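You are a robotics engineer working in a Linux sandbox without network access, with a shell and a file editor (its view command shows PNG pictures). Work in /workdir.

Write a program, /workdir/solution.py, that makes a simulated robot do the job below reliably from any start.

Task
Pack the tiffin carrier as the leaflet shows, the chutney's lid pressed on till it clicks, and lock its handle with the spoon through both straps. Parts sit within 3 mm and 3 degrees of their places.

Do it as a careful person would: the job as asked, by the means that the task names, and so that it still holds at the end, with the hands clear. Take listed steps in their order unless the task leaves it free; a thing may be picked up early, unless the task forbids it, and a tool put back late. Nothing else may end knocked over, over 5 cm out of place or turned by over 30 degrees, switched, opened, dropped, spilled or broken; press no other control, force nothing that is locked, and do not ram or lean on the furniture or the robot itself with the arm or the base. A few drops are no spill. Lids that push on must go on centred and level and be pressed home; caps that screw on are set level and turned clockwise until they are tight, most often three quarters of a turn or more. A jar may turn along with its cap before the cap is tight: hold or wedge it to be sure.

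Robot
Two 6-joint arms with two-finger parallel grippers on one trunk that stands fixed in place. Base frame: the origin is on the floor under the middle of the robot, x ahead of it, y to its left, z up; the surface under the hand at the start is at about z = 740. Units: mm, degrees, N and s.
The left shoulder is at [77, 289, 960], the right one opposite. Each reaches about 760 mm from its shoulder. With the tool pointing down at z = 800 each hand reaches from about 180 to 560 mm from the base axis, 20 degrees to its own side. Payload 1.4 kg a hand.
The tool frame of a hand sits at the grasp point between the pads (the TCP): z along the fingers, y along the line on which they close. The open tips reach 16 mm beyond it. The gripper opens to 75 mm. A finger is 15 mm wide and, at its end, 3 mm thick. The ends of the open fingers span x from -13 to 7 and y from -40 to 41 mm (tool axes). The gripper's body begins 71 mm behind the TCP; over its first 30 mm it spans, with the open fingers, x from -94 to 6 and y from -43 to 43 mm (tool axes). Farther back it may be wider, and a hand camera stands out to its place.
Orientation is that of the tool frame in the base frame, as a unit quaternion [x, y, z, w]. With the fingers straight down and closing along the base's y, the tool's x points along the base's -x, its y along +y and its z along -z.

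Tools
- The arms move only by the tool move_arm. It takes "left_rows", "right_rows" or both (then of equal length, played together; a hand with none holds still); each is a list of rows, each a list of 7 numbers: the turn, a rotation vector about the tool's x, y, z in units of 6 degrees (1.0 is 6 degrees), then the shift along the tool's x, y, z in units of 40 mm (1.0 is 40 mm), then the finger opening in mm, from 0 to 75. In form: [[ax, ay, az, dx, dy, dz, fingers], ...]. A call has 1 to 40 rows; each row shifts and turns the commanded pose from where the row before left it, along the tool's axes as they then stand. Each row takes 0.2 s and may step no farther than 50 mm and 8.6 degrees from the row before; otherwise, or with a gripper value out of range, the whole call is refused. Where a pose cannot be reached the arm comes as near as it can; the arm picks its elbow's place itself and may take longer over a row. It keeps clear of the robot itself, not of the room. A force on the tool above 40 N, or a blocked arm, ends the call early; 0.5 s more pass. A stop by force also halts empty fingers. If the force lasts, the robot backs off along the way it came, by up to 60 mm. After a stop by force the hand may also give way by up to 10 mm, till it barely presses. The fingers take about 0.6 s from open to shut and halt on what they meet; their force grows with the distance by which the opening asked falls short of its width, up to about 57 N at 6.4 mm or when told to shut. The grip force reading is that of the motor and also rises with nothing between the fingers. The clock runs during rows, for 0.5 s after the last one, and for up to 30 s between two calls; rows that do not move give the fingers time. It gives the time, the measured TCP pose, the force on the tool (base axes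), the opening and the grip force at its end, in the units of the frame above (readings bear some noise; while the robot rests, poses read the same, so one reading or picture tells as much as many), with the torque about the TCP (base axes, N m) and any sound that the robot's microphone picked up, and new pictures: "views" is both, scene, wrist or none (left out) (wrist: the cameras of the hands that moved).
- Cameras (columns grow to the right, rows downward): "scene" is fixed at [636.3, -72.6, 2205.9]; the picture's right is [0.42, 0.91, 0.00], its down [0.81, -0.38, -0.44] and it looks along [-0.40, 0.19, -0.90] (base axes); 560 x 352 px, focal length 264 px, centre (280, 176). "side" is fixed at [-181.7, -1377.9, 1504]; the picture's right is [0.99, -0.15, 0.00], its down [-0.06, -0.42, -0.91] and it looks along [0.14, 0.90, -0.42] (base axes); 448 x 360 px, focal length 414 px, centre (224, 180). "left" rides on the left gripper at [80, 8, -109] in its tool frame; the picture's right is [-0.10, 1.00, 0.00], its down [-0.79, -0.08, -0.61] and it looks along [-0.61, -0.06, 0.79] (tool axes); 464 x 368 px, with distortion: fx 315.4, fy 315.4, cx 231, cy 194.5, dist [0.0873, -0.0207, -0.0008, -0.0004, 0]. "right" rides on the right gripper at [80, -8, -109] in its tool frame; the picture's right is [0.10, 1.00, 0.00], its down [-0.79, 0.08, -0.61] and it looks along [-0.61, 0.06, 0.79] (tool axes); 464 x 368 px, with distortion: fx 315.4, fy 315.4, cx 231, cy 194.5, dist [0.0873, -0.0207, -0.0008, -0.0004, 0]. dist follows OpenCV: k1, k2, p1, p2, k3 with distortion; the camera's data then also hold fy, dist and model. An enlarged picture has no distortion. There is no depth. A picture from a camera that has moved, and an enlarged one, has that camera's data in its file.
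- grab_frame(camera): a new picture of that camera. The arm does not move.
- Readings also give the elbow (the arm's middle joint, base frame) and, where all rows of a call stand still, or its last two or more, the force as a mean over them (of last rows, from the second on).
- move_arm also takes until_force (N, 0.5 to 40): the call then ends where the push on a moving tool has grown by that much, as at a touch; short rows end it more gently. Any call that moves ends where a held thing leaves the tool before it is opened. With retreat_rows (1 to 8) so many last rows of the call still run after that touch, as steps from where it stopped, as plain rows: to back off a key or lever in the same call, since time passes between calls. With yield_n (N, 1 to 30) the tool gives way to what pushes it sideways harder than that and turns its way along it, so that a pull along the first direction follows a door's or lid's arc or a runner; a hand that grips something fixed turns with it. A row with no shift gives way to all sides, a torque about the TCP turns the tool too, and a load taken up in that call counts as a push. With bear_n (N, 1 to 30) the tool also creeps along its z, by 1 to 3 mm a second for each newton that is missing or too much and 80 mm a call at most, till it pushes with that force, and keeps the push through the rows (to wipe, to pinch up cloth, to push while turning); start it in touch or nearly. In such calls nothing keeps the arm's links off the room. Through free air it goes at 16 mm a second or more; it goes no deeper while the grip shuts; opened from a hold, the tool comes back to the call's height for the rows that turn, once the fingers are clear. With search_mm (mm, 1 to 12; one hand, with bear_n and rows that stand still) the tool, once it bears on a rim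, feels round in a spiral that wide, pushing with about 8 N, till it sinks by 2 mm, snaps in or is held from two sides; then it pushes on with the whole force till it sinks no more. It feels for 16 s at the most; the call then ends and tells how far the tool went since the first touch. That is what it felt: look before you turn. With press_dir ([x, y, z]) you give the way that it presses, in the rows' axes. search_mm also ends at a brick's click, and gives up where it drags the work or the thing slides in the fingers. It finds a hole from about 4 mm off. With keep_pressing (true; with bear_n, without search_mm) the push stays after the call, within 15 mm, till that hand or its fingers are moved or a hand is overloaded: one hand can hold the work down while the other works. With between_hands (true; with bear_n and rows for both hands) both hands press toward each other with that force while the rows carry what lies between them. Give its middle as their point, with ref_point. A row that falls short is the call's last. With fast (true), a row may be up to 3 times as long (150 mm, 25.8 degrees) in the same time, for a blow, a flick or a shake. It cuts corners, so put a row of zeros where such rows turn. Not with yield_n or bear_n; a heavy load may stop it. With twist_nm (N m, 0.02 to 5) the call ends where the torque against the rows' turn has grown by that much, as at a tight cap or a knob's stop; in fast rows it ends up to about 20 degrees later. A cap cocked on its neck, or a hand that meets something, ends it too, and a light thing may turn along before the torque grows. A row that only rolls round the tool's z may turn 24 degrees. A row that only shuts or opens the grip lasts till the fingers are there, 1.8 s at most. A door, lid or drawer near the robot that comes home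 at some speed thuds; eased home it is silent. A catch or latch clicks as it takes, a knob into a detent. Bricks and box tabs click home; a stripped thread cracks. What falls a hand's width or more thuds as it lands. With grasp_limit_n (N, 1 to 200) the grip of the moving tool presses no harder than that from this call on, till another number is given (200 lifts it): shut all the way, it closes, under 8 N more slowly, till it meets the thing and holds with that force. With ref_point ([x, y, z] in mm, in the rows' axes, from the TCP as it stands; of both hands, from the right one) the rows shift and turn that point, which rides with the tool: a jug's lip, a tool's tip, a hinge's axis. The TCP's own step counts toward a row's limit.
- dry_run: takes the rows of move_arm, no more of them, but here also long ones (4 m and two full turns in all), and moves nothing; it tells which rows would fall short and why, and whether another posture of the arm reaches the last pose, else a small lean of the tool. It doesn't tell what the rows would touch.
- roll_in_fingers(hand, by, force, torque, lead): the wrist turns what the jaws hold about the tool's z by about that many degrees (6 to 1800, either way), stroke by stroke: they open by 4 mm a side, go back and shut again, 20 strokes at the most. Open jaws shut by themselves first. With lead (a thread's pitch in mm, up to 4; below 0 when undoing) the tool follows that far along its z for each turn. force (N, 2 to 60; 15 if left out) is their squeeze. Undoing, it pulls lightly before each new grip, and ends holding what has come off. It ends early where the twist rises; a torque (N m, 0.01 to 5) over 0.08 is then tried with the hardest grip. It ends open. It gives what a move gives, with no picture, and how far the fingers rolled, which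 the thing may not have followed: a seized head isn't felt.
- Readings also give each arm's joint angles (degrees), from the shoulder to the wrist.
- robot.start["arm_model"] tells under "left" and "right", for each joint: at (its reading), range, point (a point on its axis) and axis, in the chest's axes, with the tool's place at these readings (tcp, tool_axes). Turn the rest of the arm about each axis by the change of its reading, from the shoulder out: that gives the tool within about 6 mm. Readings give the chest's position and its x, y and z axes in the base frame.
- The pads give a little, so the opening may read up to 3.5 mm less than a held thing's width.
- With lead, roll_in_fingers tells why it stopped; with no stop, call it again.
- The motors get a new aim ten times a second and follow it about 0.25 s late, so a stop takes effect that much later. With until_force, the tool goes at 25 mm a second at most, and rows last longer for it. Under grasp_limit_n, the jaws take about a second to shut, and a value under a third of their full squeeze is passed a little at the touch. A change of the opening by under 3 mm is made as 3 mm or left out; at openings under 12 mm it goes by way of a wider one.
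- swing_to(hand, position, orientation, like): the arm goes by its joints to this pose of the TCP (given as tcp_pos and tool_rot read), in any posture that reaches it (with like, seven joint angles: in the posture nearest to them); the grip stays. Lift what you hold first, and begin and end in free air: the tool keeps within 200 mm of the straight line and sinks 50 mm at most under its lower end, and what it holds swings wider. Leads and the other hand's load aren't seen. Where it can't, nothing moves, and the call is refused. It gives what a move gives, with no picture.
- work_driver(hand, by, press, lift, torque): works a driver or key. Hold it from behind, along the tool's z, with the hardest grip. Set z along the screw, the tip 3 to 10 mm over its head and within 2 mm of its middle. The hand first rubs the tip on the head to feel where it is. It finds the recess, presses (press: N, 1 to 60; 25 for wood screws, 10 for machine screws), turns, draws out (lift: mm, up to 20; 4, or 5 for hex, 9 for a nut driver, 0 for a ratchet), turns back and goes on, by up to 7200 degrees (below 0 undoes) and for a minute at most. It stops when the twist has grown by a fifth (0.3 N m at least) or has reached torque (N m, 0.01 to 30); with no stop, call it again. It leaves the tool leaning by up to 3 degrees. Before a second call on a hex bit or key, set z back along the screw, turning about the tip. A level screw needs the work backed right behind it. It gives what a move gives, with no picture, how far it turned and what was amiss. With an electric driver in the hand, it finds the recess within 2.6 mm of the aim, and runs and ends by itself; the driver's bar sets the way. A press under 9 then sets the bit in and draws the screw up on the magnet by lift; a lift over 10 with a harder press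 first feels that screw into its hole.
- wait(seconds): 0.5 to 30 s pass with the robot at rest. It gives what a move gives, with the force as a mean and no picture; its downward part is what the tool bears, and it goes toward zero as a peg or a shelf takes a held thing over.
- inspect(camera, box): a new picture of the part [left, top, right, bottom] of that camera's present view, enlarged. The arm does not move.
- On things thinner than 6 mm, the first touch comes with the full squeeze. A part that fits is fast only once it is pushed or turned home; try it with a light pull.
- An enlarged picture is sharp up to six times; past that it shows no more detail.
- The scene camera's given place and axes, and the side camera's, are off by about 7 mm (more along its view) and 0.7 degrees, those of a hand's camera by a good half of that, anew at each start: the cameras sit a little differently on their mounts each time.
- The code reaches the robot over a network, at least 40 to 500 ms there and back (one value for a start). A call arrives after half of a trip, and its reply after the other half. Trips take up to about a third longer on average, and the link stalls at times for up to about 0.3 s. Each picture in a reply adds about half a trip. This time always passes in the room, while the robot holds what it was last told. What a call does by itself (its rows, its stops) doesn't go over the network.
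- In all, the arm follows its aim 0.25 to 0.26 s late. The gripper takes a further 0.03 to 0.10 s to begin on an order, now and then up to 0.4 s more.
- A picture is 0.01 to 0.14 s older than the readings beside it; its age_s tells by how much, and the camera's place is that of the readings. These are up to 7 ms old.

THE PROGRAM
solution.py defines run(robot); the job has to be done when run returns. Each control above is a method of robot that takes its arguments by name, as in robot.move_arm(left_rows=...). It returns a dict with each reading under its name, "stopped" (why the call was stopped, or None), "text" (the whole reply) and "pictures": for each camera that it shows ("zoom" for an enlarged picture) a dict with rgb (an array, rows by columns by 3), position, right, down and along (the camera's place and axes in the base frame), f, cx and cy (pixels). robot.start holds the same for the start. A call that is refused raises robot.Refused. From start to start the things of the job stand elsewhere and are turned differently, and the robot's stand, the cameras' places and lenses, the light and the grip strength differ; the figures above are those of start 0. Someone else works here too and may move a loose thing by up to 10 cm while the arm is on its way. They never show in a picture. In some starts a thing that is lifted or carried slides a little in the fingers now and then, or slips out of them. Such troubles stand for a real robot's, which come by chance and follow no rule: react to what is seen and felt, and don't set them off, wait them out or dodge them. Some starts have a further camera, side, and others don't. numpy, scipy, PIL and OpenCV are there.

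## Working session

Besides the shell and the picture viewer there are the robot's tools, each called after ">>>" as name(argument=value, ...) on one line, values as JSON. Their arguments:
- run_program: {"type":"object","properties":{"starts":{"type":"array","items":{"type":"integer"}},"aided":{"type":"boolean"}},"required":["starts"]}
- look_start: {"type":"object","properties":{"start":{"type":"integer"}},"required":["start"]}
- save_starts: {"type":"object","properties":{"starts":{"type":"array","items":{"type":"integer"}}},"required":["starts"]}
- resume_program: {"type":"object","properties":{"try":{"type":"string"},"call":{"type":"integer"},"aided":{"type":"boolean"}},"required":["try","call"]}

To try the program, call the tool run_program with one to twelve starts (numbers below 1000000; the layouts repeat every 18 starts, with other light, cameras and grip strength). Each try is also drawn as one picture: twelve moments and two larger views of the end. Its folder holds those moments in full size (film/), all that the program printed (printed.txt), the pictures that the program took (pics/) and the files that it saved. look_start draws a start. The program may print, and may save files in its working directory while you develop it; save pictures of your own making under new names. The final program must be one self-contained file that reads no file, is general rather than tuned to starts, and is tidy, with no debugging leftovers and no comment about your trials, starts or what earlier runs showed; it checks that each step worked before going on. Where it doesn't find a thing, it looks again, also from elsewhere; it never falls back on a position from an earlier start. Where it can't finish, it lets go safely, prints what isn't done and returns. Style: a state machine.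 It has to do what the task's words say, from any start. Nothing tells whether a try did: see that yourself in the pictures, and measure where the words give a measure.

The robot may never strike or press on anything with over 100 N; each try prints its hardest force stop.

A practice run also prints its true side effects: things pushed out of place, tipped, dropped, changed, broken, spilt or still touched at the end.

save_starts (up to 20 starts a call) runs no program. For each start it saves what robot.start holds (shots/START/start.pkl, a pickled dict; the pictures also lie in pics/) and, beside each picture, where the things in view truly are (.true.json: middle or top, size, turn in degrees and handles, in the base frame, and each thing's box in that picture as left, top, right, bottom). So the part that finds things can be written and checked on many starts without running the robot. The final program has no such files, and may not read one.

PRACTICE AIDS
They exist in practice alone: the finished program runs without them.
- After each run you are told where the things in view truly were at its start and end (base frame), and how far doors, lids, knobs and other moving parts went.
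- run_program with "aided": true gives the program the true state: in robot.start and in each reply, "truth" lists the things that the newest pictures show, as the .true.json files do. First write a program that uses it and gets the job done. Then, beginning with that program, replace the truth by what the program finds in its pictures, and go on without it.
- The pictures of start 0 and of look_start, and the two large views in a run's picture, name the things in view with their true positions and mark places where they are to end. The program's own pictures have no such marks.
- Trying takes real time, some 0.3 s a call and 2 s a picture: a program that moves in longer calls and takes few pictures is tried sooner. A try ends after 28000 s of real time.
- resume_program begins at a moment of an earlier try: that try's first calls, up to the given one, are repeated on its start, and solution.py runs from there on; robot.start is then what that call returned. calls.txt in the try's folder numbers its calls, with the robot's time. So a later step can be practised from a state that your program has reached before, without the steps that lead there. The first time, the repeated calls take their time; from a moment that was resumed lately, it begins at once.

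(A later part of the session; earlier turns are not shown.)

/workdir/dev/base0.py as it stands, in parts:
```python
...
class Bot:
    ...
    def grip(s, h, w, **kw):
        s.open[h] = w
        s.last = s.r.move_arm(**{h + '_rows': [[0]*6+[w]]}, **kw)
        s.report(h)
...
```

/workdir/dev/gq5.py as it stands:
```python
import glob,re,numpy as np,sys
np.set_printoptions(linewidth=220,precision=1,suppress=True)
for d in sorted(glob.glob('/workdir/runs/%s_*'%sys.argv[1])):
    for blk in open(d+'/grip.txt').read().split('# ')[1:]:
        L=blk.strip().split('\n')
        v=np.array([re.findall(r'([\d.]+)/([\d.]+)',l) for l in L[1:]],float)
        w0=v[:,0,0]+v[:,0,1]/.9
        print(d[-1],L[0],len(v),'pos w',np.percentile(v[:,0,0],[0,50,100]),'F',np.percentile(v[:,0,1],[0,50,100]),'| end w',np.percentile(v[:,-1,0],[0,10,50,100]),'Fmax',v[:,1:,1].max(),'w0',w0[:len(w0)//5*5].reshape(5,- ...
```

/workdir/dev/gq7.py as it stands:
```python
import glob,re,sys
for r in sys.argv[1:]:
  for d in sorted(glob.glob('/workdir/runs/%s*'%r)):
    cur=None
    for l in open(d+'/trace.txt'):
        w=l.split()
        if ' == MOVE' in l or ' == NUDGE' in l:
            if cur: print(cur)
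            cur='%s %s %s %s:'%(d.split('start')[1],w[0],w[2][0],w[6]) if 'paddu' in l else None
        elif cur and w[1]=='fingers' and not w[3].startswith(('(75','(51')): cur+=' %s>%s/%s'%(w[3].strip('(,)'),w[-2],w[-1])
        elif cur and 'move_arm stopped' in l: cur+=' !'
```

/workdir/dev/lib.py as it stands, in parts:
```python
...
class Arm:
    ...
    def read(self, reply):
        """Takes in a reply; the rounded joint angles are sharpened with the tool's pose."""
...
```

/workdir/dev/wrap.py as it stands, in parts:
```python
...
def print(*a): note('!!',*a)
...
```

```bash
cd /workdir && for d in runs/050_*; do echo $d; awk '/^#/{print; n=0; next} {n++; if(n<=3) print}' $d/grip.txt | head -8; done; for d in runs/052_*; do echo $d; awk '/^#/{print; n=0; next} {n++; if(n<=3) print}' $d/grip.txt | head -8; done
```

```text
runs/050_start0
# step 200
36: 36.5/0.5 34.6/2.2 35.8/1.2! 36.0/1.1! 36.2/1.0! 34.6/2.0! 35.8/1.8 36.0/1.8! 36.2/0.5 34.6/2.5! 35.6/1.4! 35.8/1.2!
35: 35.3/2.0 34.4/2.6! 32.8/4.0! 34.2/2.4 33.8/2.7! 34.2/2.2 34.6/2.1! 34.0/2.4 33.7/3.4! 34.2/2.2! 33.7/2.8! 34.2/2.7!
34: 33.7/0.2! 33.8/1.3! 34.0/0.6! 32.9/2.2! 34.2/1.6 32.6/2.3! 33.8/1.0! 34.0/1.4! 32.8/2.4! 33.8/1.2! 34.0/1.4! 32.8/2.3!
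# step 20
36: 34.4/3.7! 35.3/2.9! 36.2/2.3 35.8/2.3! 36.2/2.1 35.6/3.0! 35.5/2.2! 36.0/2.2! 35.5/2.4! 36.0/2.2! 35.6/2.7! 36.2/1.8!
35: 35.5/2.1 35.5/2.4 35.3/2.1 35.5/2.0 35.3/2.5 33.7/4.1! 34.6/3.0! 34.7/2.9! 35.3/2.5 35.5/2.5 34.4/2.7! 34.7/2.6!
34: 34.6/3.0 34.0/3.6! 33.5/3.8! 33.8/1.3 34.2/0.7 32.8/2.1! 34.0/1.2! 32.6/5.2! 33.8/0.8! 34.0/1.3! 34.0/1.1 32.2/2.8
runs/050_start1
# 0 2
35.6/3.5>35.6/2.9 35.3/3.2>35.3/2.7 35.3/3.5>35.3/3.8 35.0/3.7>35.0/3.7 36.6/2.2>36.6/2.4 37.8/1.0>37.8/0.8 35.6/3.6>35.6/3.2 36.9/1.9>36.9/2.0 35.0/4.2>34.7/3.6 34.7/4.1>34.7/3.9 37.2/2.6>37.2/2.2 37.5/1.7>37.5/1.2 36.9/1.5>36.9/2.3 37.2/1.7>37.2/1.3 37.5/1.4>37.5/1.3 36.9/2.0>36.9/1.7 37.2/1.7>37.2/1.7 35.0/3.7>35.0/3.8 36.6/1.9>36.6/2.2 35.3/3.7>35.3/3.8 35.3/4.1>35.3/4.0 36.9/2.0>36.9/2.0 37.2/2.0>37.2/2.3 37.5/1.5>37.5/1.5 36.9/1.7>36.9/2.0 37.2/1.8>37.2/1.9 35.0/3.8>35.0/3.9 35.0/3.5>35.0/3.9 37.2/1.4>37.2/1.6 35.0/3.2>35.0/4.0 35.6/2.7>35.6/3.1 36.9/1.5>36.9/2.0 34.7/4.0>34.7/3.8 33.5/5.2>33.8/5.7 35.3/3.7>35.3/3.0 35.3/3.5>35.0/3.2 36.6/1.2>36.6/1.8 35.3/3.2>35.3/3.2 35.3/3.1>35.3/3.4 36.6/1.5>36.6/2.0 37.2/1.1>37.2/1.2 35.0/3.1>35.0/3.5 35.6/2.7>35.6/2.7 36.9/1.8>36.9/2.2 35.0/3.8>35.0/4.1 34.7/4.0>34.7/3.9 35.6/3.2>35.6/3.0 35.3/3.9>35.3/3.2
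# 0 1
35.0/4.4>35.0/4.0 37.2/1.5>37.2/1.8 37.5/1.7>37.5/1.4 38.8/0.3>38.8/0.6 37.2/1.5>37.2/2.1 38.1/1.0>38.1/1.2 34.7/4.0>34.7/3.7 37.2/1.7>37.2/1.5 38.4/1.4>38.4/0.9 31.9/1.3>33.5/5.9 37.8/1.6>37.8/0.6 37.2/2.0>37.2/1.6 38.1/0.9>38.1/0.8 37.5/1.6>37.5/1.4 38.8/0.9>38.8/0.7 37.8/0.7>37.8/1.1 37.2/1.8>37.2/1.6 38.1/0.7>38.1/0.6 35.6/2.6>35.6/2.0 34.4/4.1>34.4/4.3 37.8/1.4>37.8/1.1 34.4/5.1>34.4/4.7 37.5/1.3>37.5/1.5 37.8/1.8>37.8/1.4 38.1/1.1>38.1/1.0 37.2/1.8>37.2/0.9 37.5/1.7>37.5/1.4 36.9/1.4>36.9/1.8 35.6/2.9>35.6/2.6 37.8/1.0>37.8/0.7 32.5/5.2>33.5/4.9 37.5/1.4>37.5/1.1 37.8/1.2>37.8/1.4 34.4/4.5>34.4/4.4 37.5/0.8>37.5/1.4 37.8/1.1>37.8/1.2 35.3/2.7>35.3/2.9 36.6/1.9>36.6/2.4 37.8/1.0>37.8/0.8 35.3/3.0>35.3/3.0 37.5/1.0>37.5/0.7 37.8/1.3>37.8/1.4 37.8/0.1>37.8/1.3 37.2/1.8>37.2/1.2 38.4/0.9>38.4/0.6 36.6/2.4>36.6/2.0 36.9/1.6>36.9/1.0 38.1/1.1>38.1/0.3
# step 200
36: 35.6/3.1! 36.3/2.2 35.6/2.5! 36.3/2.9 35.6/2.4! 36.3/2.0 35.6/2.3! 36.3/2.2 35.6/2.5! 36.3/2.4 35.6/2.5! 36.3/2.0
35: 32.9/6.4! 34.7/4.1! 35.3/2.9 35.3/3.2 35.0/2.9 34.7/3.9! 35.3/3.1 35.0/4.1 34.7/4.1! 35.3/3.2 32.9/5.8! 34.7/3.8!
34: 33.5/0.1! 33.8/1.4! 34.1/1.5! 34.4/1.5 32.5/2.1! 33.8/1.6! 34.1/1.3 33.8/0.0! 33.8/1.0! 34.1/1.3 33.5/0.1! 33.8/1.8!
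runs/050_start2
# step 2
36: 35.0/2.9 36.5/0.1! 36.1/1.6 35.3/1.3 35.3/1.3 35.7/1.1 35.0/1.4 35.3/1.7 35.7/1.3 35.7/0.5! 35.7/0.8! 35.3/1.4
35: 34.6/0.6 35.0/1.2 35.3/0.6 35.3/0.9 33.1/5.8! 35.0/0.4! 34.2/1.2 34.6/0.8 34.6/0.9! 33.8/1.5 35.0/0.7! 34.2/1.5
34: 27.4/16.0! 33.8/1.0! 33.1/1.1 33.4/1.1 33.4/1.2! 33.1/1.8 34.2/1.2! 33.4/1.3 33.8/0.3! 33.1/1.9 33.4/1.3 31.2/4.0!
# 26 2
36.1/1.4>36.1/1.8 33.8/3.1>33.8/3.9 35.7/2.1>35.3/1.5 35.7/1.3>35.7/1.9 33.8/4.1>33.8/3.8 33.8/3.8>33.8/4.3 36.1/1.7>36.1/1.5 33.8/3.6>33.8/3.3 35.3/2.4>35.3/2.4 33.4/4.1>33.4/3.5 33.8/3.8>33.8/2.7 35.3/1.6>35.3/2.0 33.4/4.2>33.4/4.1 35.0/2.0>35.0/1.8 35.3/1.8>35.3/1.2 35.7/1.3>35.7/1.5 33.4/3.2>33.4/3.8 35.0/1.7>35.0/2.0 33.1/4.4>33.1/4.2 33.1/4.3>33.1/4.1 34.6/2.1>34.6/2.4 30.0/10.4>30.8/5.7 34.2/1.4>34.2/1.4 32.3/4.3>32.3/4.4 32.3/4.4>32.3/3.9 33.8/2.5>33.8/2.3 31.9/4.6>31.9/4.8 31.9/3.9>31.9/4.5 34.6/1.9>34.6/1.8 32.3/4.3>32.3/3.8 33.8/2.1>33.8/2.4 33.4/2.5>33.4/2.3 33.8/2.3>33.8/2.2 33.8/2.1>33.8/2.8 34.2/1.6>34.2/1.6 32.3/4.5>32.3/4.2 33.8/2.8>33.8/2.6 34.2/1.4>34.2/2.2 34.6/2.1>34.6/1.6 32.3/4.0>32.3/4.1 34.6/1.5>34.6/1.3 31.9/4.9>31.9/4.7 31.9/4.7>31.9/5.2 34.2/2.3>34.2/2.2 32.3/4.2>32.3/3.8 33.8/1.9>33.8/2.0 31.9/4.8>31.9/4.6 31.9/4.1>31.9/4.0
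# 0 2
35.0/2.7>35.0/3.9 36.5/1.9>36.5/1.8 35.0/3.4>35.0/2.8 36.5/1.0>36.5/2.0 36.9/1.4>36.9/1.3 34.6/3.6>34.6/3.0 35.3/2.6>35.3/2.6 34.2/4.1>34.2/4.4 35.0/3.4>35.0/3.6 36.5/1.4>36.5/1.4 36.9/1.5>36.9/1.3 34.6/3.3>34.6/3.7 35.3/3.2>35.3/2.8 34.2/3.8>34.2/4.2 35.0/3.5>35.0/3.0 36.5/1.5>36.5/1.6 36.9/1.4>36.9/1.6 34.6/3.6>34.6/3.6 36.1/2.0>36.1/2.4 34.2/4.1>34.2/3.9 35.0/3.5>35.0/3.0 34.6/3.1>34.6/3.1 36.9/1.5>36.9/1.4 34.6/3.7>34.6/3.8 35.3/2.7>35.3/2.4 34.2/3.6>34.2/4.0 35.0/3.4>35.0/3.7 36.5/1.8>36.5/1.8 34.2/3.7>34.2/3.7 34.2/3.5>34.2/4.0 36.5/0.9>36.5/2.0 36.9/1.0>36.9/1.0 32.7/6.1>31.2/6.5 33.1/2.8>33.1/3.4 33.1/4.3>33.1/4.1 35.3/0.9>35.3/1.2 33.1/3.5>33.1/3.4 34.6/1.8>34.6/1.9 35.0/1.6>35.0/1.2 35.3/1.2>35.3/1.0 34.6/1.9>34.6/2.4 35.0/1.3>35.0/1.1 33.1/4.2>33.1/3.4 34.6/1.7>34.6/2.5 31.2/5.8>31.2/6.0 31.5/5.7>31.5/5.8 35.0/1.7>35.0/1.2 35.0/1.6>35.0/1.7
runs/050_start4
# step 200
36: 36.4/0.1! 36.4/0.0 36.4/0.4 33.9/1.3 36.0/0.5 36.0/0.5 36.0/0.3 36.0/0.4 36.0/0.6 36.0/0.6 36.4/0.4 36.4/0.3
35: 33.2/1.9 33.2/1.6 33.2/1.2 33.2/2.1 33.2/1.6 33.2/2.1 33.2/2.5 36.0/0.0 33.2/1.8 33.2/2.4 33.2/2.0 33.2/2.5
34: 31.5/3.5! 32.9/2.3! 34.3/1.8 31.5/4.2! 32.9/2.7! 33.9/1.7! 34.3/0.9 32.9/2.3! 33.9/1.6! 34.3/0.9 32.5/2.7! 33.9/1.7!
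# step 20
36: 35.7/1.9! 36.0/2.3! 35.7/2.5! 36.0/1.7! 35.7/2.1! 36.0/2.1! 35.7/2.7! 36.0/1.9! 35.7/2.9! 36.0/2.1! 35.7/2.2! 36.0/2.0!
35: 35.0/2.2 34.6/2.3! 35.3/1.5 35.0/2.2! 35.3/2.0 35.3/2.1 35.3/2.5 35.3/2.2 35.0/2.0! 34.6/2.5! 35.3/2.1! 34.6/2.6!
34: 33.6/3.2! 34.3/3.0 34.3/1.5 32.5/2.1! 32.9/1.7! 33.9/0.6! 34.3/0.9 31.1/3.1! 32.5/2.2! 33.9/0.9! 33.9/1.4! 34.3/0.9
runs/050_start5
# 0 2
33.0/4.6>33.0/5.0 33.8/3.5>33.8/3.2 34.4/2.7>34.4/3.0 33.1/4.2>33.1/4.0 33.8/3.2>33.8/3.6 35.2/2.1>35.2/1.9 33.1/4.4>33.1/4.3 33.9/2.6>33.8/2.8 33.6/3.5>33.4/3.1 34.0/2.8>34.0/3.5 33.8/2.8>33.8/3.6 33.4/3.7>33.4/3.5 33.1/3.7>33.1/4.1 34.8/1.8>34.8/2.5 35.2/1.3>35.2/1.8 33.0/4.0>33.0/3.9 34.6/2.2>34.6/2.1 35.2/1.8>35.2/1.5 33.0/3.9>33.0/3.9 34.6/2.1>34.6/2.5 32.5/4.4>32.5/4.7 34.9/1.4>34.9/2.2 34.6/2.7>34.6/2.4 35.2/1.5>35.2/2.0 35.4/1.8>35.4/1.6 34.9/1.9>34.9/2.4 35.2/1.3>35.2/2.0 35.5/1.8>35.5/1.7 32.5/4.3>32.5/5.2 34.9/2.2>34.9/2.1 32.9/4.4>32.9/4.1 32.9/4.5>32.9/4.8 35.2/2.4>35.2/1.7 33.1/3.8>33.1/3.7 34.6/2.3>34.6/2.0 35.1/2.4>35.1/1.7 33.0/4.4>33.0/4.0 34.5/1.6>34.6/2.0 32.5/4.7>32.5/4.8 32.5/4.6>32.5/4.4 34.2/2.8>34.2/3.2 35.5/1.9>35.5/1.8 32.5/4.7>32.5/4.4 30.1/6.5>30.4/6.9 31.5/4.9>31.5/4.8 31.5/4.5>31.5/5.0 34.0/1.7>34.0/2.1 31.8/4.0>31.8/4.6
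# 0 1
36.1/2.0>36.1/1.9 37.4/1.3>37.4/0.7 34.9/2.6>34.9/2.7 36.1/1.7>36.1/1.3 36.4/1.5>36.4/1.7 34.9/2.7>34.9/3.1 36.3/1.2>36.3/1.6 37.4/1.3>37.4/0.4 34.9/2.6>34.9/2.7 36.1/1.8>36.1/1.2 37.4/0.6>37.4/1.6 34.8/2.4>34.8/2.2 36.1/1.7>36.1/1.4 37.2/0.7>37.2/0.8 37.4/0.7>37.4/1.1 36.4/1.0>36.4/0.7 36.8/0.8>36.8/0.8 34.4/2.7>34.4/2.6 36.4/0.9>36.4/1.6 36.8/0.7>36.8/0.9 36.8/0.4>36.8/0.9 34.4/2.6>34.4/2.6 36.4/0.9>36.4/0.6 35.9/1.3>35.7/1.5 35.9/1.4>36.0/1.5 36.1/1.0>36.1/1.1 36.4/1.3>36.4/1.4 35.7/1.2>35.7/1.1 36.8/0.7>36.8/0.8 30.0/3.6>28.6/5.7 32.9/1.0>32.9/1.1 34.0/0.5>34.0/1.1 34.2/1.0>34.2/0.7 33.4/1.0>33.4/0.5 31.6/1.4>31.6/1.8 31.9/1.3>31.9/2.1 32.2/1.6>32.2/1.6 31.6/1.9>31.6/2.5 33.8/0.5>33.8/1.3 33.0/0.9>33.0/2.0 34.0/1.0>34.2/1.1 32.4/1.3>32.4/0.8 33.6/0.9>33.6/1.0 33.8/1.1>33.8/0.4 32.1/2.0>32.1/1.3 33.4/1.3>33.3/1.2 31.6/1.6>31.6/2.6 31.9/2.4>31.9/1.8
# step 200
36: 35.5/2.6! 35.2/2.9 35.4/2.7! 36.4/0.0! 37.0/0.0 36.1/0.1 36.3/0.0 37.0/0.1 36.0/0.1 36.3/0.0 36.9/0.0 36.0/0.3
35: 35.1/0.9! 33.4/1.9 34.6/1.5! 34.9/0.8! 35.1/1.0! 35.2/0.7 33.3/2.8! 33.3/1.8 33.3/1.7 33.4/2.2! 33.4/2.1 33.4/2.2!
34: 33.0/3.1 33.4/2.3! 33.1/2.3! 33.4/1.8! 33.0/3.1 34.2/1.0 33.4/1.9! 33.3/2.5! 31.6/4.4! 33.6/1.9! 33.1/2.6 31.3/4.3!
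runs/050_start9
# step 2
36: 34.5/3.7! 35.2/2.4! 34.3/2.8! 34.5/3.0! 35.9/1.8! 36.3/0.2 34.0/6.2! 35.2/1.0 35.4/0.3 36.1/0.4 36.1/0.4 36.1/0.7
35: 35.4/0.6 32.2/3.1! 35.2/0.2 34.5/0.5 34.5/0.2 33.4/1.8 35.2/0.2 35.4/1.0 34.5/1.1 33.4/2.5 34.3/0.4 35.4/0.5
34: 31.3/3.8! 33.6/0.7 32.9/1.5 34.0/1.0 33.4/1.4 33.6/0.6! 32.9/1.7 33.1/1.3 34.5/1.6 34.5/1.3 33.8/1.2! 34.0/1.3!
# 26 2
35.4/1.1>35.4/2.0 33.4/3.3>33.4/3.7 31.7/5.3>32.0/4.7 32.0/5.7>32.0/5.5 33.6/3.2>33.6/3.4 35.2/2.1>35.2/2.5 32.4/5.0>32.4/4.4 33.4/3.1>33.4/3.0 33.8/2.7>33.8/3.2 35.2/1.8>35.2/1.4 33.6/3.1>33.6/3.5 35.2/1.8>35.2/1.9 32.2/5.0>32.2/5.0 30.4/5.2>30.8/5.7 31.7/4.5>31.7/4.5 29.2/4.0>29.9/6.2 30.1/5.7>30.1/5.2 32.0/3.2>32.0/2.9 33.6/1.9>33.6/2.0 30.6/4.9>30.6/4.7 31.5/3.6>31.5/3.8 31.5/4.2>31.5/3.7 31.3/4.2>31.3/3.6 31.7/3.4>31.7/3.4 33.4/1.8>33.4/2.0 30.4/5.3>30.4/5.6 29.7/5.3>29.9/6.1 33.4/1.9>33.4/2.1 30.4/4.6>30.6/4.6 29.0/6.2>29.9/5.9 33.4/1.9>33.4/1.7 33.6/1.8>33.6/1.2 31.5/3.4>31.5/3.1 33.8/1.0>33.8/0.9 34.0/1.7>34.0/1.4 31.7/3.1>31.7/3.4 31.3/3.4>31.5/3.8 31.3/3.9>31.3/3.9 27.6/15.5>29.2/6.6 27.8/5.8>29.0/6.2 29.2/5.4>29.4/5.7 32.7/1.4>32.7/1.5 28.3/2.3>29.0/6.2 30.6/2.9>30.6/3.1 32.2/1.4>32.2/2.2 32.4/1.9>32.4/2.0 28.3/4.6>29.0/5.9 32.2/1.7>32.2/1.6
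# 0 2
35.6/1.0>35.6/1.5 33.6/2.8>33.4/3.0 31.5/5.9>31.5/6.0 32.0/5.4>32.0/5.4 33.8/2.7>33.8/3.1 33.4/3.2>33.4/3.1 33.4/3.9>33.4/3.5 33.6/2.6>33.6/3.2 33.1/3.3>33.1/3.6 33.1/3.7>33.1/3.9 33.8/3.4>33.8/3.2 33.4/3.1>33.4/3.6 35.6/1.5>35.6/1.6 33.1/3.9>33.1/4.1 35.4/1.3>35.4/1.2 30.6/18.0>29.0/6.1 30.6/3.2>30.6/3.3 32.2/1.4>32.2/1.9 29.4/5.0>29.4/5.0 32.0/1.8>32.0/2.4 32.4/1.8>32.2/1.7 29.4/4.4>29.4/5.3 32.0/2.2>32.0/1.4 32.4/1.6>32.4/2.0 29.7/4.9>29.7/4.3 30.6/3.3>30.6/3.4 32.9/1.4>32.7/1.2 29.2/5.3>29.2/5.1 30.6/3.4>30.6/2.8 30.6/3.1>30.6/3.3 32.9/1.6>32.9/0.9 28.5/6.1>27.6/6.1 26.0/1.9>27.4/6.1 30.6/1.9>30.6/1.6 31.1/1.4>31.1/0.7 28.8/3.8>28.8/3.9 30.4/1.5>30.4/1.7 27.6/5.3>27.6/4.8 28.5/4.4>28.5/3.8 30.1/1.6>30.1/2.0 30.6/1.5>30.6/1.8 28.5/4.0>28.5/3.6 30.1/2.2>30.1/2.2 27.4/6.1>27.4/6.1 29.2/3.7>29.2/3.1 30.6/1.4>30.6/2.3 30.8/1.1>30.8/1.5 28.8/3.6>28.8/3.4
runs/052_start0
# (42, 39, 36)
35.6/1.1 35.6/1.5 35.6/1.2
35.8/1.0 35.8/1.2 35.8/1.0
36.0/0.7 36.0/1.3 36.0/0.7
# (42, 39, 36)
35.5/3.0! 35.5/2.8 35.5/3.6
34.9/3.7 34.9/3.5 34.9/2.9
35.5/2.8! 35.5/2.9 35.5/2.9
runs/052_start1
# (43, 35.5)
35.6/3.0! 35.6/3.0 35.6/3.2
35.3/1.7! 35.3/2.2 35.3/1.5
35.6/1.2! 35.6/1.6 35.6/1.8
# (43, 35.5)
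36.0/2.1 36.0/2.7 36.0/2.9
35.6/3.3! 35.6/2.4 35.6/2.9
36.0/2.9 36.0/2.9 36.0/2.5
runs/052_start2
# (40, 36.5)
35.7/2.2! 35.7/1.8 35.7/1.9
35.0/2.4 35.0/2.0 35.0/2.4
36.5/1.5! 36.5/1.4 36.5/1.6
# (40, 36.5)
35.7/2.0! 35.7/2.1 35.7/2.4
35.3/3.0! 35.3/2.5 35.3/2.3
36.5/1.6! 36.5/0.8 36.5/1.4
runs/052_start4
# (42, 39, 36)
35.3/2.4! 35.3/2.5 35.3/2.6
36.0/1.7! 36.0/1.7 36.0/2.5
35.7/2.2! 35.7/2.9 35.7/2.3
# (42, 39, 36)
36.0/1.1 36.0/0.9 36.0/0.6
34.6/2.7! 34.6/2.4 34.6/2.8
35.7/1.3! 35.7/1.2 35.7/0.9
runs/052_start5
# (43, 35.5)
35.2/1.8! 35.2/1.4 35.2/1.9
35.5/1.3! 35.5/1.5 35.5/1.4
35.7/0.3! 29.1/3.0 30.3/6.1
# (43, 35.5)
34.6/2.4! 34.6/3.2 34.6/3.2
34.8/2.8! 34.8/2.8 34.8/2.7
34.8/2.6! 34.8/3.0 34.8/2.6
runs/052_start9
# (40, 36.5)
35.2/1.8! 35.2/2.1 35.2/2.4
36.3/1.5! 36.3/1.4 36.3/1.4
35.2/1.9! 35.2/2.5 35.2/2.4
# (40, 36.5)
36.6/0.3! 36.6/0.8 36.6/0.9
35.2/1.9! 35.2/1.8 35.2/2.1
36.3/0.7 36.3/1.0 36.3/1.1
```

```bash
cd /workdir && python3 dev/gq5.py 052; python3 dev/gq7.py 056 | cut -c1-110
```

```text
0 (42, 39, 36) 9 pos w [35.5 36.  37.3] F [0.  0.4 1.1] | end w [ 0.  24.3 35.6 36.2] Fmax 5.3 w0 [36.8 36.9 36.8 37.3 37.4] ! 0
0 (42, 39, 36) 45 pos w [34.7 35.8 37.1] F [0.  0.7 3.7] | end w [30.4 31.3 34.7 36.2] Fmax 8.1 w0 [38.6 36.9 36.8 36.9 36.5] ! 12
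0 (42, 39, 36) 45 pos w [34.4 34.4 36.4] F [0.3 2.2 4.2] | end w [34.4 34.4 34.4 36.4] Fmax 4.6 w0 [37.4 37.  36.8 37.  36.9] ! 21
0 (42, 39, 36) 45 pos w [35.6 36.2 37.3] F [0.  0.1 8.2] | end w [29.7 31.2 33.5 36.2] Fmax 20.6 w0 [38.  36.9 36.5 36.1 36. ] ! 1
1 (43, 35.5) 45 pos w [34.1 35.6 35.6] F [0.6 1.5 3.4] | end w [34.1 34.1 35.6 35.6] Fmax 3.4 w0 [37.2 37.1 37.1 37.2 36.9] ! 31
1 (43, 35.5) 45 pos w [33.8 33.8 36.6] F [0.4 2.3 3.3] | end w [32.5 33.8 33.8 36. ] Fmax 4.0 w0 [38.7 36.8 36.3 36.4 36.4] ! 15
1 (43, 35.5) 45 pos w [33.8 33.8 36. ] F [0.8 2.3 2.9] | end w [33.8 33.8 33.8 35.6] Fmax 3.1 w0 [36.5 36.4 36.6 36.3 36.5] ! 17
1 (43, 35.5) 45 pos w [33.8 35.3 36. ] F [0.2 1.7 3.5] | end w [33.8 33.8 35.3 36. ] Fmax 4.2 w0 [37.5 36.9 36.8 36.8 36.9] ! 34
2 (40, 36.5) 45 pos w [35.  36.5 37.6] F [0.  0.1 2.4] | end w [30.  31.7 33.8 36.5] Fmax 9.4 w0 [37.5 36.9 36.7 36.7 36.6] ! 2
2 (40, 36.5) 45 pos w [35.3 36.5 36.9] F [0.  0.2 3. ] | end w [29.3 31.  33.1 36.5] Fmax 7.1 w0 [38.2 36.9 37.  36.7 36.8] ! 9
2 (40, 36.5) 45 pos w [35.3 36.5 36.9] F [0.  0.3 2.6] | end w [28.9 31.3 33.1 36.5] Fmax 11.6 w0 [37.5 37.2 37.  36.8 36.9] ! 1
4 (42, 39, 36) 45 pos w [35.3 35.7 36. ] F [1.5 2.2 2.6] | end w [35.3 35.3 35.7 36. ] Fmax 3.0 w0 [38.2 38.3 38.1 37.9 38. ] ! 45
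4 (42, 39, 36) 45 pos w [34.6 36.  36.4] F [0.  0.1 2.7] | end w [29.  30.1 32.9 36. ] Fmax 5.4 w0 [37.1 36.1 36.1 36.1 36.1] ! 6
4 (42, 39, 36) 45 pos w [34.3 36.  37.1] F [0.  1.8 3.3] | end w [31.1 33.2 36.  36. ] Fmax 5.4 w0 [38.  38.3 38.3 37.  36.7] ! 24
4 (42, 39, 36) 45 pos w [34.3 36.  36.8] F [0.  1.3 2.8] | end w [30.4 30.9 35.  36.4] Fmax 5.9 w0 [38.2 37.6 37.7 36.4 36.3] ! 22
5 (43, 35.5) 45 pos w [35.2 35.7 36.4] F [0.  0.9 1.8] | end w [30.3 33.6 35.5 36. ] Fmax 21.8 w0 [36.5 36.6 36.6 36.7 36.8] ! 3
5 (43, 35.5) 45 pos w [34.  35.4 35.9] F [0.  1.7 3.4] | end w [28.2 30.9 34.  35.9] Fmax 6.4 w0 [37.7 37.8 37.  35.9 35.5] ! 21
5 (43, 35.5) 45 pos w [34.2 35.5 35.9] F [0.  0.1 3.5] | end w [25.5 28.1 29.5 35.7] Fmax 6.6 w0 [37.1 35.6 35.6 35.5 35.6] ! 7
5 (43, 35.5) 45 pos w [34.9 35.5 36.4] F [0.  0.1 3.4] | end w [27.4 30.8 32.7 35.9] Fmax 7.9 w0 [37.3 35.9 35.6 35.9 35.6] ! 4
9 (40, 36.5) 45 pos w [35.  36.3 37. ] F [0.  0.1 2.2] | end w [29.2 33.  34.  36.6] Fmax 6.4 w0 [37.7 37.6 36.6 36.6 36.6] ! 14
9 (40, 36.5) 45 pos w [35.  36.3 37.5] F [0.  1.1 2.3] | end w [32.2 34.8 35.2 37. ] Fmax 3.6 w0 [37.2 37.3 37.2 37.4 37.5] ! 10
9 (40, 36.5) 45 pos w [35.2 36.6 37. ] F [0.  0.1 2. ] | end w [27.8 28.5 29.9 36.6] Fmax 15.5 w0 [37.4 36.7 36.3 36.6 36.6] ! 7
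100 170 M -130,0,10: 42>41.8/0.1 39>38.6/0.1 ! 36>35.4/1.9 0>35.4/2.0 42>42.3/0.1
100 213 M -20,-10,-5: 42>42.0/0.0 39>39.1/0.2 36>35.7/0.3 40>39.7/0.1 37>36.8/0.9 34>34.5/0.8 38>38.6/0.1 35>3
100 263 M -20,25,10: 42>42.0/0.0 39>38.9/0.0 ! 36>35.1/1.9 0>35.1/1.8 42>42.0/0.2
100 312 M 0,15,0: 42>42.0/0.0 39>38.9/0.0 ! 36>34.8/2.3 0>34.8/2.4 42>41.8/0.0
100 347 M 40,25,-10: 42>42.0/0.1 39>38.9/0.0 ! 36>36.2/0.0 40>40.3/0.1 37>37.1/0.1 ! 34>33.3/1.8 0>33.3/2.6 ! 
100 385 M -10,25,-10: 42>42.0/0.0 39>38.9/0.1 ! 36>35.1/1.8 0>35.1/1.9 ! 0.0>0.0/14.6 42>41.8/0.2
100 418 M -60,25,-10: 42>41.5/0.2 39>38.6/1.0 36>35.1/1.8 0>35.1/2.6 42>42.0/0.1
89 168 M 40,-15,-5: 42>42.4/0.1 39>38.7/0.1 36>35.4/2.9 0>35.4/2.8 42>42.4/0.0
89 213 M -120,0,10: 42>42.1/0.0 39>39.0/0.3 ! 36>35.6/2.4 0>35.6/2.8 42>42.4/0.0
89 255 M -70,30,-10: 42>42.1/0.1 39>39.0/0.3 ! 36>35.6/2.5 0>35.6/2.2 42>42.4/0.0
89 306 M 10,25,10: 42>42.1/0.0 39>39.0/0.5 ! 36>35.6/2.3 0>35.6/2.7 42>42.4/0.0
89 361 N 31,25,10: 42>42.1/0.1 42>42.1/0.1 39>39.0/0.1 36>36.4/1.1 0>36.4/1.1 42>42.4/0.1
90 160 M 10,0,10: 42>42.0/0.1 39>39.0/0.3 ! 36>35.5/2.2 0>35.5/2.2 42>42.5/0.0
90 207 M 50,-20,0: 42>42.0/0.0 39>39.0/0.1 36>36.2/1.9 0>36.2/1.5 42>42.2/0.0
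90 246 M 10,25,10: 42>42.0/0.0 39>39.0/0.0 ! 36>36.2/0.8 40>40.2/0.0 37>37.2/0.6 ! 34>33.8/2.9 0>33.8/2.9 42>4
90 307 M 40,25,-10: 42>41.8/0.0 39>38.8/0.5 ! 36>36.0/2.4 0>36.0/1.4 42>42.0/0.1
91 160 M -160,-15,-5: 42>41.9/0.0 39>39.1/0.1 ! 36>35.3/1.4 0>35.3/2.5 42>42.2/0.0
91 210 M -150,0,10: 42>41.9/0.1 39>39.1/0.3 36>34.7/3.0 0>34.7/3.4 42>41.9/0.1
91 259 N -4,0,10: 42>41.9/0.1 42>41.9/0.0 39>38.8/0.0 ! 36>36.0/1.5 0>36.0/0.9 42>41.9/0.0
91 291 M -60,25,-10: 42>41.9/0.0 39>39.1/0.2 ! 36>34.7/3.6 0>34.7/3.7 42>41.5/0.1
91 348 M -40,25,10: 42>41.9/0.0 39>39.1/0.1 ! 36>35.0/2.6 0>35.0/3.3 42>41.9/0.1
92 170 M -100,-20,5: 42>42.0/0.1 39>39.0/0.7 ! 36>35.4/2.0 0>35.4/2.1 42>42.6/0.0
92 215 M 40,-10,-5:
92 228 M 50,-10,-5: 42>42.0/0.1 39>39.0/0.0 36>36.3/1.2 0>36.3/1.0 42>42.3/0.1
92 272 M 80,25,10: 42>42.0/0.2 39>39.0/0.5 ! 36>35.4/1.9 0>35.4/2.0 ! 0.0>26.7/1.2 ! 0.0>0.0/20.7 42>42.0/0.0
92 304 M -80,25,10: 42>42.0/0.1 39>39.0/1.0 ! 36>35.4/2.2 0>35.4/2.3 42>42.6/0.1
92 349 M 50,25,-10: 42>42.0/0.1 39>39.0/0.2 ! 36>36.0/0.4 40>40.2/0.2 37>37.2/0.4 ! 34>33.6/2.7 0>33.6/2.9 42>
92 402 N 54,10,-10: 42>41.7/0.0 42>41.7/0.0 39>38.7/0.0 ! 36>36.0/1.0 40>39.9/0.1 37>36.9/0.5 ! 34>33.6/3.1 0>
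93 172 M 10,20,-10: 42>42.2/0.1 39>39.1/0.0 36>36.1/1.3 0>36.1/1.2 42>42.2/0.1
93 217 M -40,0,10: 42>42.2/0.1 39>39.1/0.0 ! 36>35.3/2.0 0>35.3/2.4 42>42.6/0.0
93 270 M 0,10,0: 42>42.2/0.1 39>39.1/0.3 ! 36>35.3/2.1 0>35.3/2.4 42>41.4/0.1
93 305 M -60,30,-10: 42>42.2/0.1 39>39.1/0.3 ! 36>35.3/2.8 0>35.3/2.6 42>42.6/0.1
93 351 M -40,25,10: 42>41.4/0.1 39>38.8/0.5 36>35.0/2.4 0>35.0/2.4 42>42.2/0.0
94 170 M 30,0,-10: 42>41.9/0.1 39>39.0/0.4 36>35.6/3.0 0>35.6/3.0 42>42.4/0.1
94 219 N 18,0,-10: 42>42.1/0.0 42>42.1/0.1 39>39.0/0.6 ! 36>35.6/2.6 0>35.6/1.8 42>41.6/0.1
94 250 M -100,0,10: 42>41.6/0.0 39>38.5/0.0 ! 36>35.9/1.7 0>35.9/1.4 42>41.9/0.0
94 294 M 80,10,0: 42>42.1/0.1 39>39.0/0.3 ! 36>35.6/2.4 0>35.6/2.7 42>41.6/0.0
94 328 M -55,25,-10: 42>41.9/0.0 39>38.7/0.5 ! 36>35.4/2.2 0>35.4/2.6 42>42.4/0.1
94 385 M -30,25,10: 42>41.6/0.1 39>38.7/0.3 ! 36>36.1/1.8 0>36.1/2.1 42>42.1/0.0
95 184 M 0,0,10:
95 197 M -60,0,10: 42>42.5/0.0 39>39.4/0.0 36>34.4/2.3 0>34.4/1.9 ! 0.0>0.0/9.6 42>42.2/0.0
95 234 M 10,0,10: 42>41.9/0.1 39>39.1/0.1 ! 36>36.3/0.7 40>40.3/0.1 37>36.9/0.1 ! 34>34.1/1.4 0>34.1/1.7 42>42
95 285 M 80,0,-10: 42>41.9/0.0 39>39.1/0.2 ! 36>35.3/2.8 0>35.6/2.8 42>42.5/0.2
95 326 N 23,-5,-5: 42>41.9/0.0 42>41.9/0.2 39>39.1/0.1 ! 36>35.6/2.3 0>35.6/2.2 42>42.5/0.0
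95 366 M 50,30,10: 42>41.9/0.1 39>39.1/0.1 36>36.0/0.8 40>40.0/0.1 37>37.2/0.3 ! 34>33.8/2.3 0>33.8/2.7 42>41.
95 415 M -20,40,-5: 42>41.9/0.0 39>39.1/0.2 ! 36>35.6/2.7 0>35.6/2.4 42>42.5/0.1
96 164 M 30,5,10: 42>42.2/0.1 39>38.9/0.1 36>36.3/1.4 0>36.3/0.7 42>42.2/0.0
96 208 M 50,-10,-5: 42>42.2/0.0 39>39.2/0.3 ! 36>35.5/3.6 0>35.5/3.4 42>41.4/0.1
96 257 M 70,25,10: 42>42.2/0.2 39>39.2/0.0 ! 36>35.5/3.2 0>35.5/3.1 42>41.4/0.0
96 305 N 54,30,10: 42>41.4/0.2 42>41.4/0.0 39>38.5/0.0 36>35.1/2.3 0>35.1/3.5 42>42.2/0.1
96 341 M -90,25,-10: 42>41.4/0.0 39>38.9/0.0 36>35.1/2.7 0>35.1/3.0 42>42.2/0.1
97 178 M 40,-5,-10: 42>41.8/0.0 39>38.9/0.4 36>36.4/0.1 40>39.6/0.1 37>36.4/0.1 34>32.4/4.1 0>32.4/4.2 42>42.5
97 223 M -140,10,5: 42>42.1/0.0 39>38.9/0.0 ! 36>34.6/3.4 0>34.6/3.4 42>41.8/0.0
97 273 N -103,15,-5: 42>41.8/0.0 42>41.8/0.0 39>38.9/0.0 ! 36>34.9/2.1 0>34.9/1.8 42>42.1/0.1
97 307 M 50,-15,5: 42>42.1/0.0 39>38.9/0.0 36>35.3/2.9 0>35.3/2.6 42>42.5/0.2
97 355 M 90,10,0: 42>42.1/0.1 39>38.9/0.7 36>34.6/4.4 0>34.6/4.5 42>41.4/0.1
97 386 M -105,25,10: 42>42.1/0.1 39>38.9/0.2 36>36.4/0.1 40>40.3/0.1 37>37.4/0.1 34>32.8/3.4 0>32.8/3.5 42>41.
98 173 M 30,0,-10: 42>42.0/0.0 39>38.8/0.0 ! 36>35.7/2.0 0>35.7/1.8 42>41.6/0.1
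98 225 M -160,0,10: 42>41.6/0.1 39>38.8/0.1 ! 36>35.7/1.2 0>35.7/0.8 42>41.6/0.1
98 273 M 30,25,-10: 42>41.6/0.1 39>38.8/0.6 ! 36>35.3/2.4 0>35.3/2.5 42>42.3/0.1
98 329 M -30,25,10:
98 342 M -10,25,10: 42>42.0/0.1 39>38.8/0.1 ! 36>35.3/1.9 0>35.3/2.3 42>42.3/0.0
99 164 M 40,5,-10: 42>42.0/0.0 39>39.1/0.0 ! 36>34.4/2.0 0>34.4/2.2 42>42.6/0.1
99 213 N 17,5,-10: 42>42.0/0.0 42>42.0/0.1 39>39.1/0.1 36>34.4/1.7 0>34.4/1.6 42>42.4/0.1
99 245 M -60,0,10: 42>41.6/0.0 39>38.6/0.1 36>34.7/2.5 0>34.7/2.9 42>41.9/0.0
99 296 M 70,10,0: 42>41.9/0.0 39>38.8/0.5 36>34.4/2.3 0>34.4/2.8 42>42.4/0.1
99 333 M -10,25,-10:
99 346 M -110,25,-10: 42>42.0/0.0 39>39.1/0.0 ! 36>36.5/0.6 40>39.5/0.1 37>36.5/0.1 34>32.9/2.1 0>32.9/1.5 42>
99 396 M -30,25,10: 42>42.0/0.1 39>39.1/0.1 ! 36>34.9/2.6 0>34.9/1.8 42>41.9/0.1
```

```bash
cd /workdir && cat > dev/gq9.py <<'E'
import glob,re,numpy as np,sys
for d in sorted(glob.glob('/workdir/runs/%s_*'%sys.argv[1])):
    for blk in open(d+'/grip.txt').read().split('# ')[1:]:
        L=blk.strip().split('\n')
        v=np.array([re.findall(r'([\d.]+)/([\d.]+)',l) for l in L[1:]],float)
        jump=v[:,0,0]-v[:,2,0]>.7
        k=np.argmax(jump) if jump.any() else len(v)
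        print(d[-1],L[0],'first jump',k,' '.join(l.split()[0] for l in L[1:][max(0,k-7):k+1]),'=>',' '.join(L[1:][k].split()[1:]) if k<len(v) else '', '|',' '.join(l.split()[0] for l in L[1:][k+1:k+4]))
E
python3 dev/gq9.py 052; cat dev/gq8.py; cat dev/wrap.py | head -80
```

```text
0 (42, 39, 36) first jump 4 35.6/1.1 35.8/1.0 36.0/0.7 36.2/1.0 37.3/0.1 => 32.9/3.2 32.9/2.9 | 36.2/0.4 36.2/0.1 35.5/0.0
0 (42, 39, 36) first jump 15 35.3/3.1 35.8/1.0! 36.2/0.6! 35.6/0.6! 35.8/0.7! 36.0/0.9! 36.2/0.8 36.4/0.6 => 32.8/3.7 32.8/4.0 | 35.8/0.7! 36.2/1.1 36.4/0.3
0 (42, 39, 36) first jump 45 34.4/2.9 34.4/2.6 34.4/2.4 34.4/1.6! 34.4/1.9! 34.4/1.9 34.4/2.4! =>  | 
0 (42, 39, 36) first jump 1 36.2/1.0! 37.1/8.2 => 30.8/4.5 31.3/6.1 | 37.3/0.3 36.0/0.5 36.2/0.9
1 (43, 35.5) first jump 45 35.6/1.4! 35.3/1.7! 35.6/0.8! 35.6/1.3 34.1/2.4! 35.3/1.0! 35.6/1.2! =>  | 
1 (43, 35.5) first jump 39 33.8/2.8 33.8/2.4 33.8/2.6 33.8/2.2 33.8/2.2 33.8/2.5 33.8/2.2 36.6/0.4 => 32.5/4.0 32.5/4.0 | 35.6/0.8 35.6/0.6 33.8/2.1!
1 (43, 35.5) first jump 45 33.8/2.6 33.8/2.4 33.8/2.6 33.8/2.6 33.8/2.7 33.8/2.0 33.8/2.3! =>  | 
1 (43, 35.5) first jump 45 33.8/2.9! 34.4/1.9! 35.6/0.9! 35.3/1.4! 35.6/1.3! 35.3/1.3! 35.6/1.8! =>  | 
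2 (40, 36.5) first jump 6 35.7/2.2! 35.0/2.4 36.5/1.5! 36.5/1.0 36.1/0.7 36.5/0.4 36.5/0.7 => 33.1/3.8 33.1/3.5 | 36.1/0.9 36.5/0.9 36.5/0.2
2 (40, 36.5) first jump 9 36.5/1.6! 35.7/2.7! 35.3/2.7! 35.7/2.1! 36.5/1.4! 35.3/2.4! 36.9/1.0! 36.9/0.0 => 35.3/1.4 35.3/1.1 | 36.5/0.2 36.5/0.4 36.5/0.8
2 (40, 36.5) first jump 3 35.3/2.6 36.5/2.0! 36.5/0.8 36.5/0.6 => 31.9/4.8 31.9/4.4 | 36.5/0.8 36.5/1.0 36.5/0.4
4 (42, 39, 36) first jump 45 36.0/1.6! 35.3/2.2! 35.7/1.9! 36.0/2.3! 35.7/2.6! 36.0/1.7! 35.3/2.0! =>  | 
4 (42, 39, 36) first jump 8 34.6/2.7! 35.7/1.3! 36.0/1.1! 36.0/1.0 35.7/1.6! 36.0/1.0! 36.0/0.9 35.7/0.1! => 32.2/2.8 32.2/2.7 | 36.0/0.0 35.7/0.8 36.0/0.0
4 (42, 39, 36) first jump 29 36.0/2.5! 35.7/2.0! 36.0/2.4! 35.7/2.7! 36.0/1.8! 36.0/0.7! 36.0/0.3 37.1/0.3 => 30.8/5.4 31.1/5.4 | 37.1/0.6 34.3/2.1 37.1/0.2
4 (42, 39, 36) first jump 27 36.0/1.9! 36.4/0.9 34.6/2.6! 36.0/1.4! 36.4/1.4 36.0/1.2! 36.0/1.4! 36.0/0.0! => 30.8/4.8 30.8/4.7 | 36.0/0.4 36.8/0.0 36.0/0.1
5 (43, 35.5) first jump 2 35.2/1.8! 35.5/1.3! 35.7/0.3! => 29.1/3.0 30.3/6.1 | 35.4/0.6 35.5/1.0 35.5/0.9
5 (43, 35.5) first jump 23 35.5/1.7! 34.5/2.5! 34.0/3.2! 35.4/2.3! 35.7/1.9 35.2/2.1! 35.5/2.1! 35.9/0.2! => 34.9/0.7 30.6/4.2 | 35.7/0.8 35.5/0.3 35.9/0.0
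5 (43, 35.5) first jump 6 35.5/1.8! 34.4/3.4! 35.5/1.7! 34.6/2.7! 34.2/3.5! 35.5/1.9! 35.4/0.5! => 30.8/3.6 30.8/4.1 | 35.9/0.1 35.4/0.0 35.5/0.1
5 (43, 35.5) first jump 4 35.5/3.0! 35.9/2.3 34.9/3.1! 34.9/3.4! 35.9/1.0! => 31.0/3.8 31.2/4.3 | 35.2/0.6 35.4/0.4 35.1/0.8
9 (40, 36.5) first jump 13 35.6/1.5! 35.6/2.1! 35.0/2.0! 35.6/2.0! 35.4/1.6! 35.4/1.9! 36.6/1.5! 36.1/0.1! => 32.7/2.9 32.7/3.1 | 36.8/0.3 36.3/0.9 36.6/1.3
9 (40, 36.5) first jump 29 36.3/1.1! 35.0/2.0 35.0/2.3 35.0/1.8 36.1/0.5! 36.3/0.9 36.6/0.6! 36.8/0.1 => 32.9/2.4 32.9/2.9 | 37.5/0.1 36.8/0.7 36.6/0.1
9 (40, 36.5) first jump 6 35.2/1.7! 36.6/1.2! 35.2/2.0! 36.6/0.7! 35.4/1.7! 36.6/1.2! 36.1/0.7! => 31.5/4.7 31.5/4.1 | 36.6/0.4 36.8/0.4 36.6/0.1
import pickle,sys,glob
C=pickle.load(open(glob.glob('/workdir/runs/%s*'%sys.argv[1])[0]+'/calls.pkl','rb'))
for i in range(int(sys.argv[2]),int(sys.argv[3])):
    n,k,o=C[i]
    if 'grasp_limit_n' in k:
        s='left' if 'left_rows' in k else 'right'
        print(i+1,k[s+'_rows'][-1][-1],k['grasp_limit_n'],'dt %.2f'%(o['time']-C[i-1][2]['time']),o[s+'_gripper_width'],o[s+'_finger_force'],(o['stopped'] or '')[:18],o[s+'_force'])
_run=run
CALLS=[];FITS=[];TRACE=open('trace.txt','w')
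np.set_printoptions(suppress=True,linewidth=170,precision=1)
import re
CALL0=[0]
import builtins
def print(*a): note('!!',*a)
def note(*a): builtins.print(re.sub(' +',' ',' '.join(map(str,(CALL0[0]+len(CALLS),)+a))).replace('[ ','[').replace(' ]',']').replace('-0. ','0 ').replace('. ',' '),file=TRACE,flush=True)
class Spy:
    def __init__(s,r): s.r=r;s.start=r.start;s.Refused=r.Refused
    def __getattr__(s,n):
        def f(**k):
            o=getattr(s.r,n)(**k);CALLS.append((n,k,{a:b for a,b in o.items() if a!='pictures'}))
            x=[l for l in o['text'].split('\n') if not l.startswith(('left','right','time','chest','taken'))]
            if o['stopped'] or x and n!='inspect': note('!!',n,o['stopped'],x)
            return o
        return f
def hook(cls,name,after):
    old=getattr(cls,name)
    def new(*a,**k):
        r=old(*a,**k);after(r,*a,**k);return r
    setattr(cls,name,new)
def _seen(v,*a,**k): v.n=NV[0];keep(v,'',call=len(CALLS))
hook(Arm,'look',_seen);hook(Arm,'look_at',_seen)
QUIET=[0]
def _fit(r,f,shape,guess,views,spread,others=(),axes=None):
    if QUIET[0]: return
    ns=[getattr(v,'n',-1) for v in views]
    FITS.append(dict(shape=shape.name,guess=guess,views=ns,spread=spread,others=[(t.shape.name,t.pose) for t in others],axes=axes,parts=[(t.shape.name,t.pose) for t in getattr(shape,"parts",[])],**f.__dict__))
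    note('F%d'%(len(FITS)-1),shape.name,ns,f.pose[:3,3],'d',twist_between(guess,f.pose),'sup %.2f seen %.2f'%(f.support,f.seen),f.doubt)
hook(Arm,'bear',lambda r,a,rest,pt,f:note('bear',f[2],transform(a.pose,pt)-transform(a.pose_at(rest),pt),a.q-rest,'F',np.array(a.reply[a.side+'_force'])))
hook(Fit,'__init__',_fit)
hook(Arm,'settle',lambda r,a,g,*x,**k:note('settle',a.side[0],g[:3,3],twist_between(g,a.pose),'F',np.array(a.reply[a.side+'_force'])))
hook(Arm,'fingers',lambda r,a,*x,**k:note('fingers',a.side[0],x,a.width,a.reply[a.side+'_finger_force']))
def run(robot):
    try: _run(Spy(robot))
    finally: save();pickle.dump(CALLS,open('calls.pkl','wb'));pickle.dump(FITS,open('fits.pkl','wb'))
```

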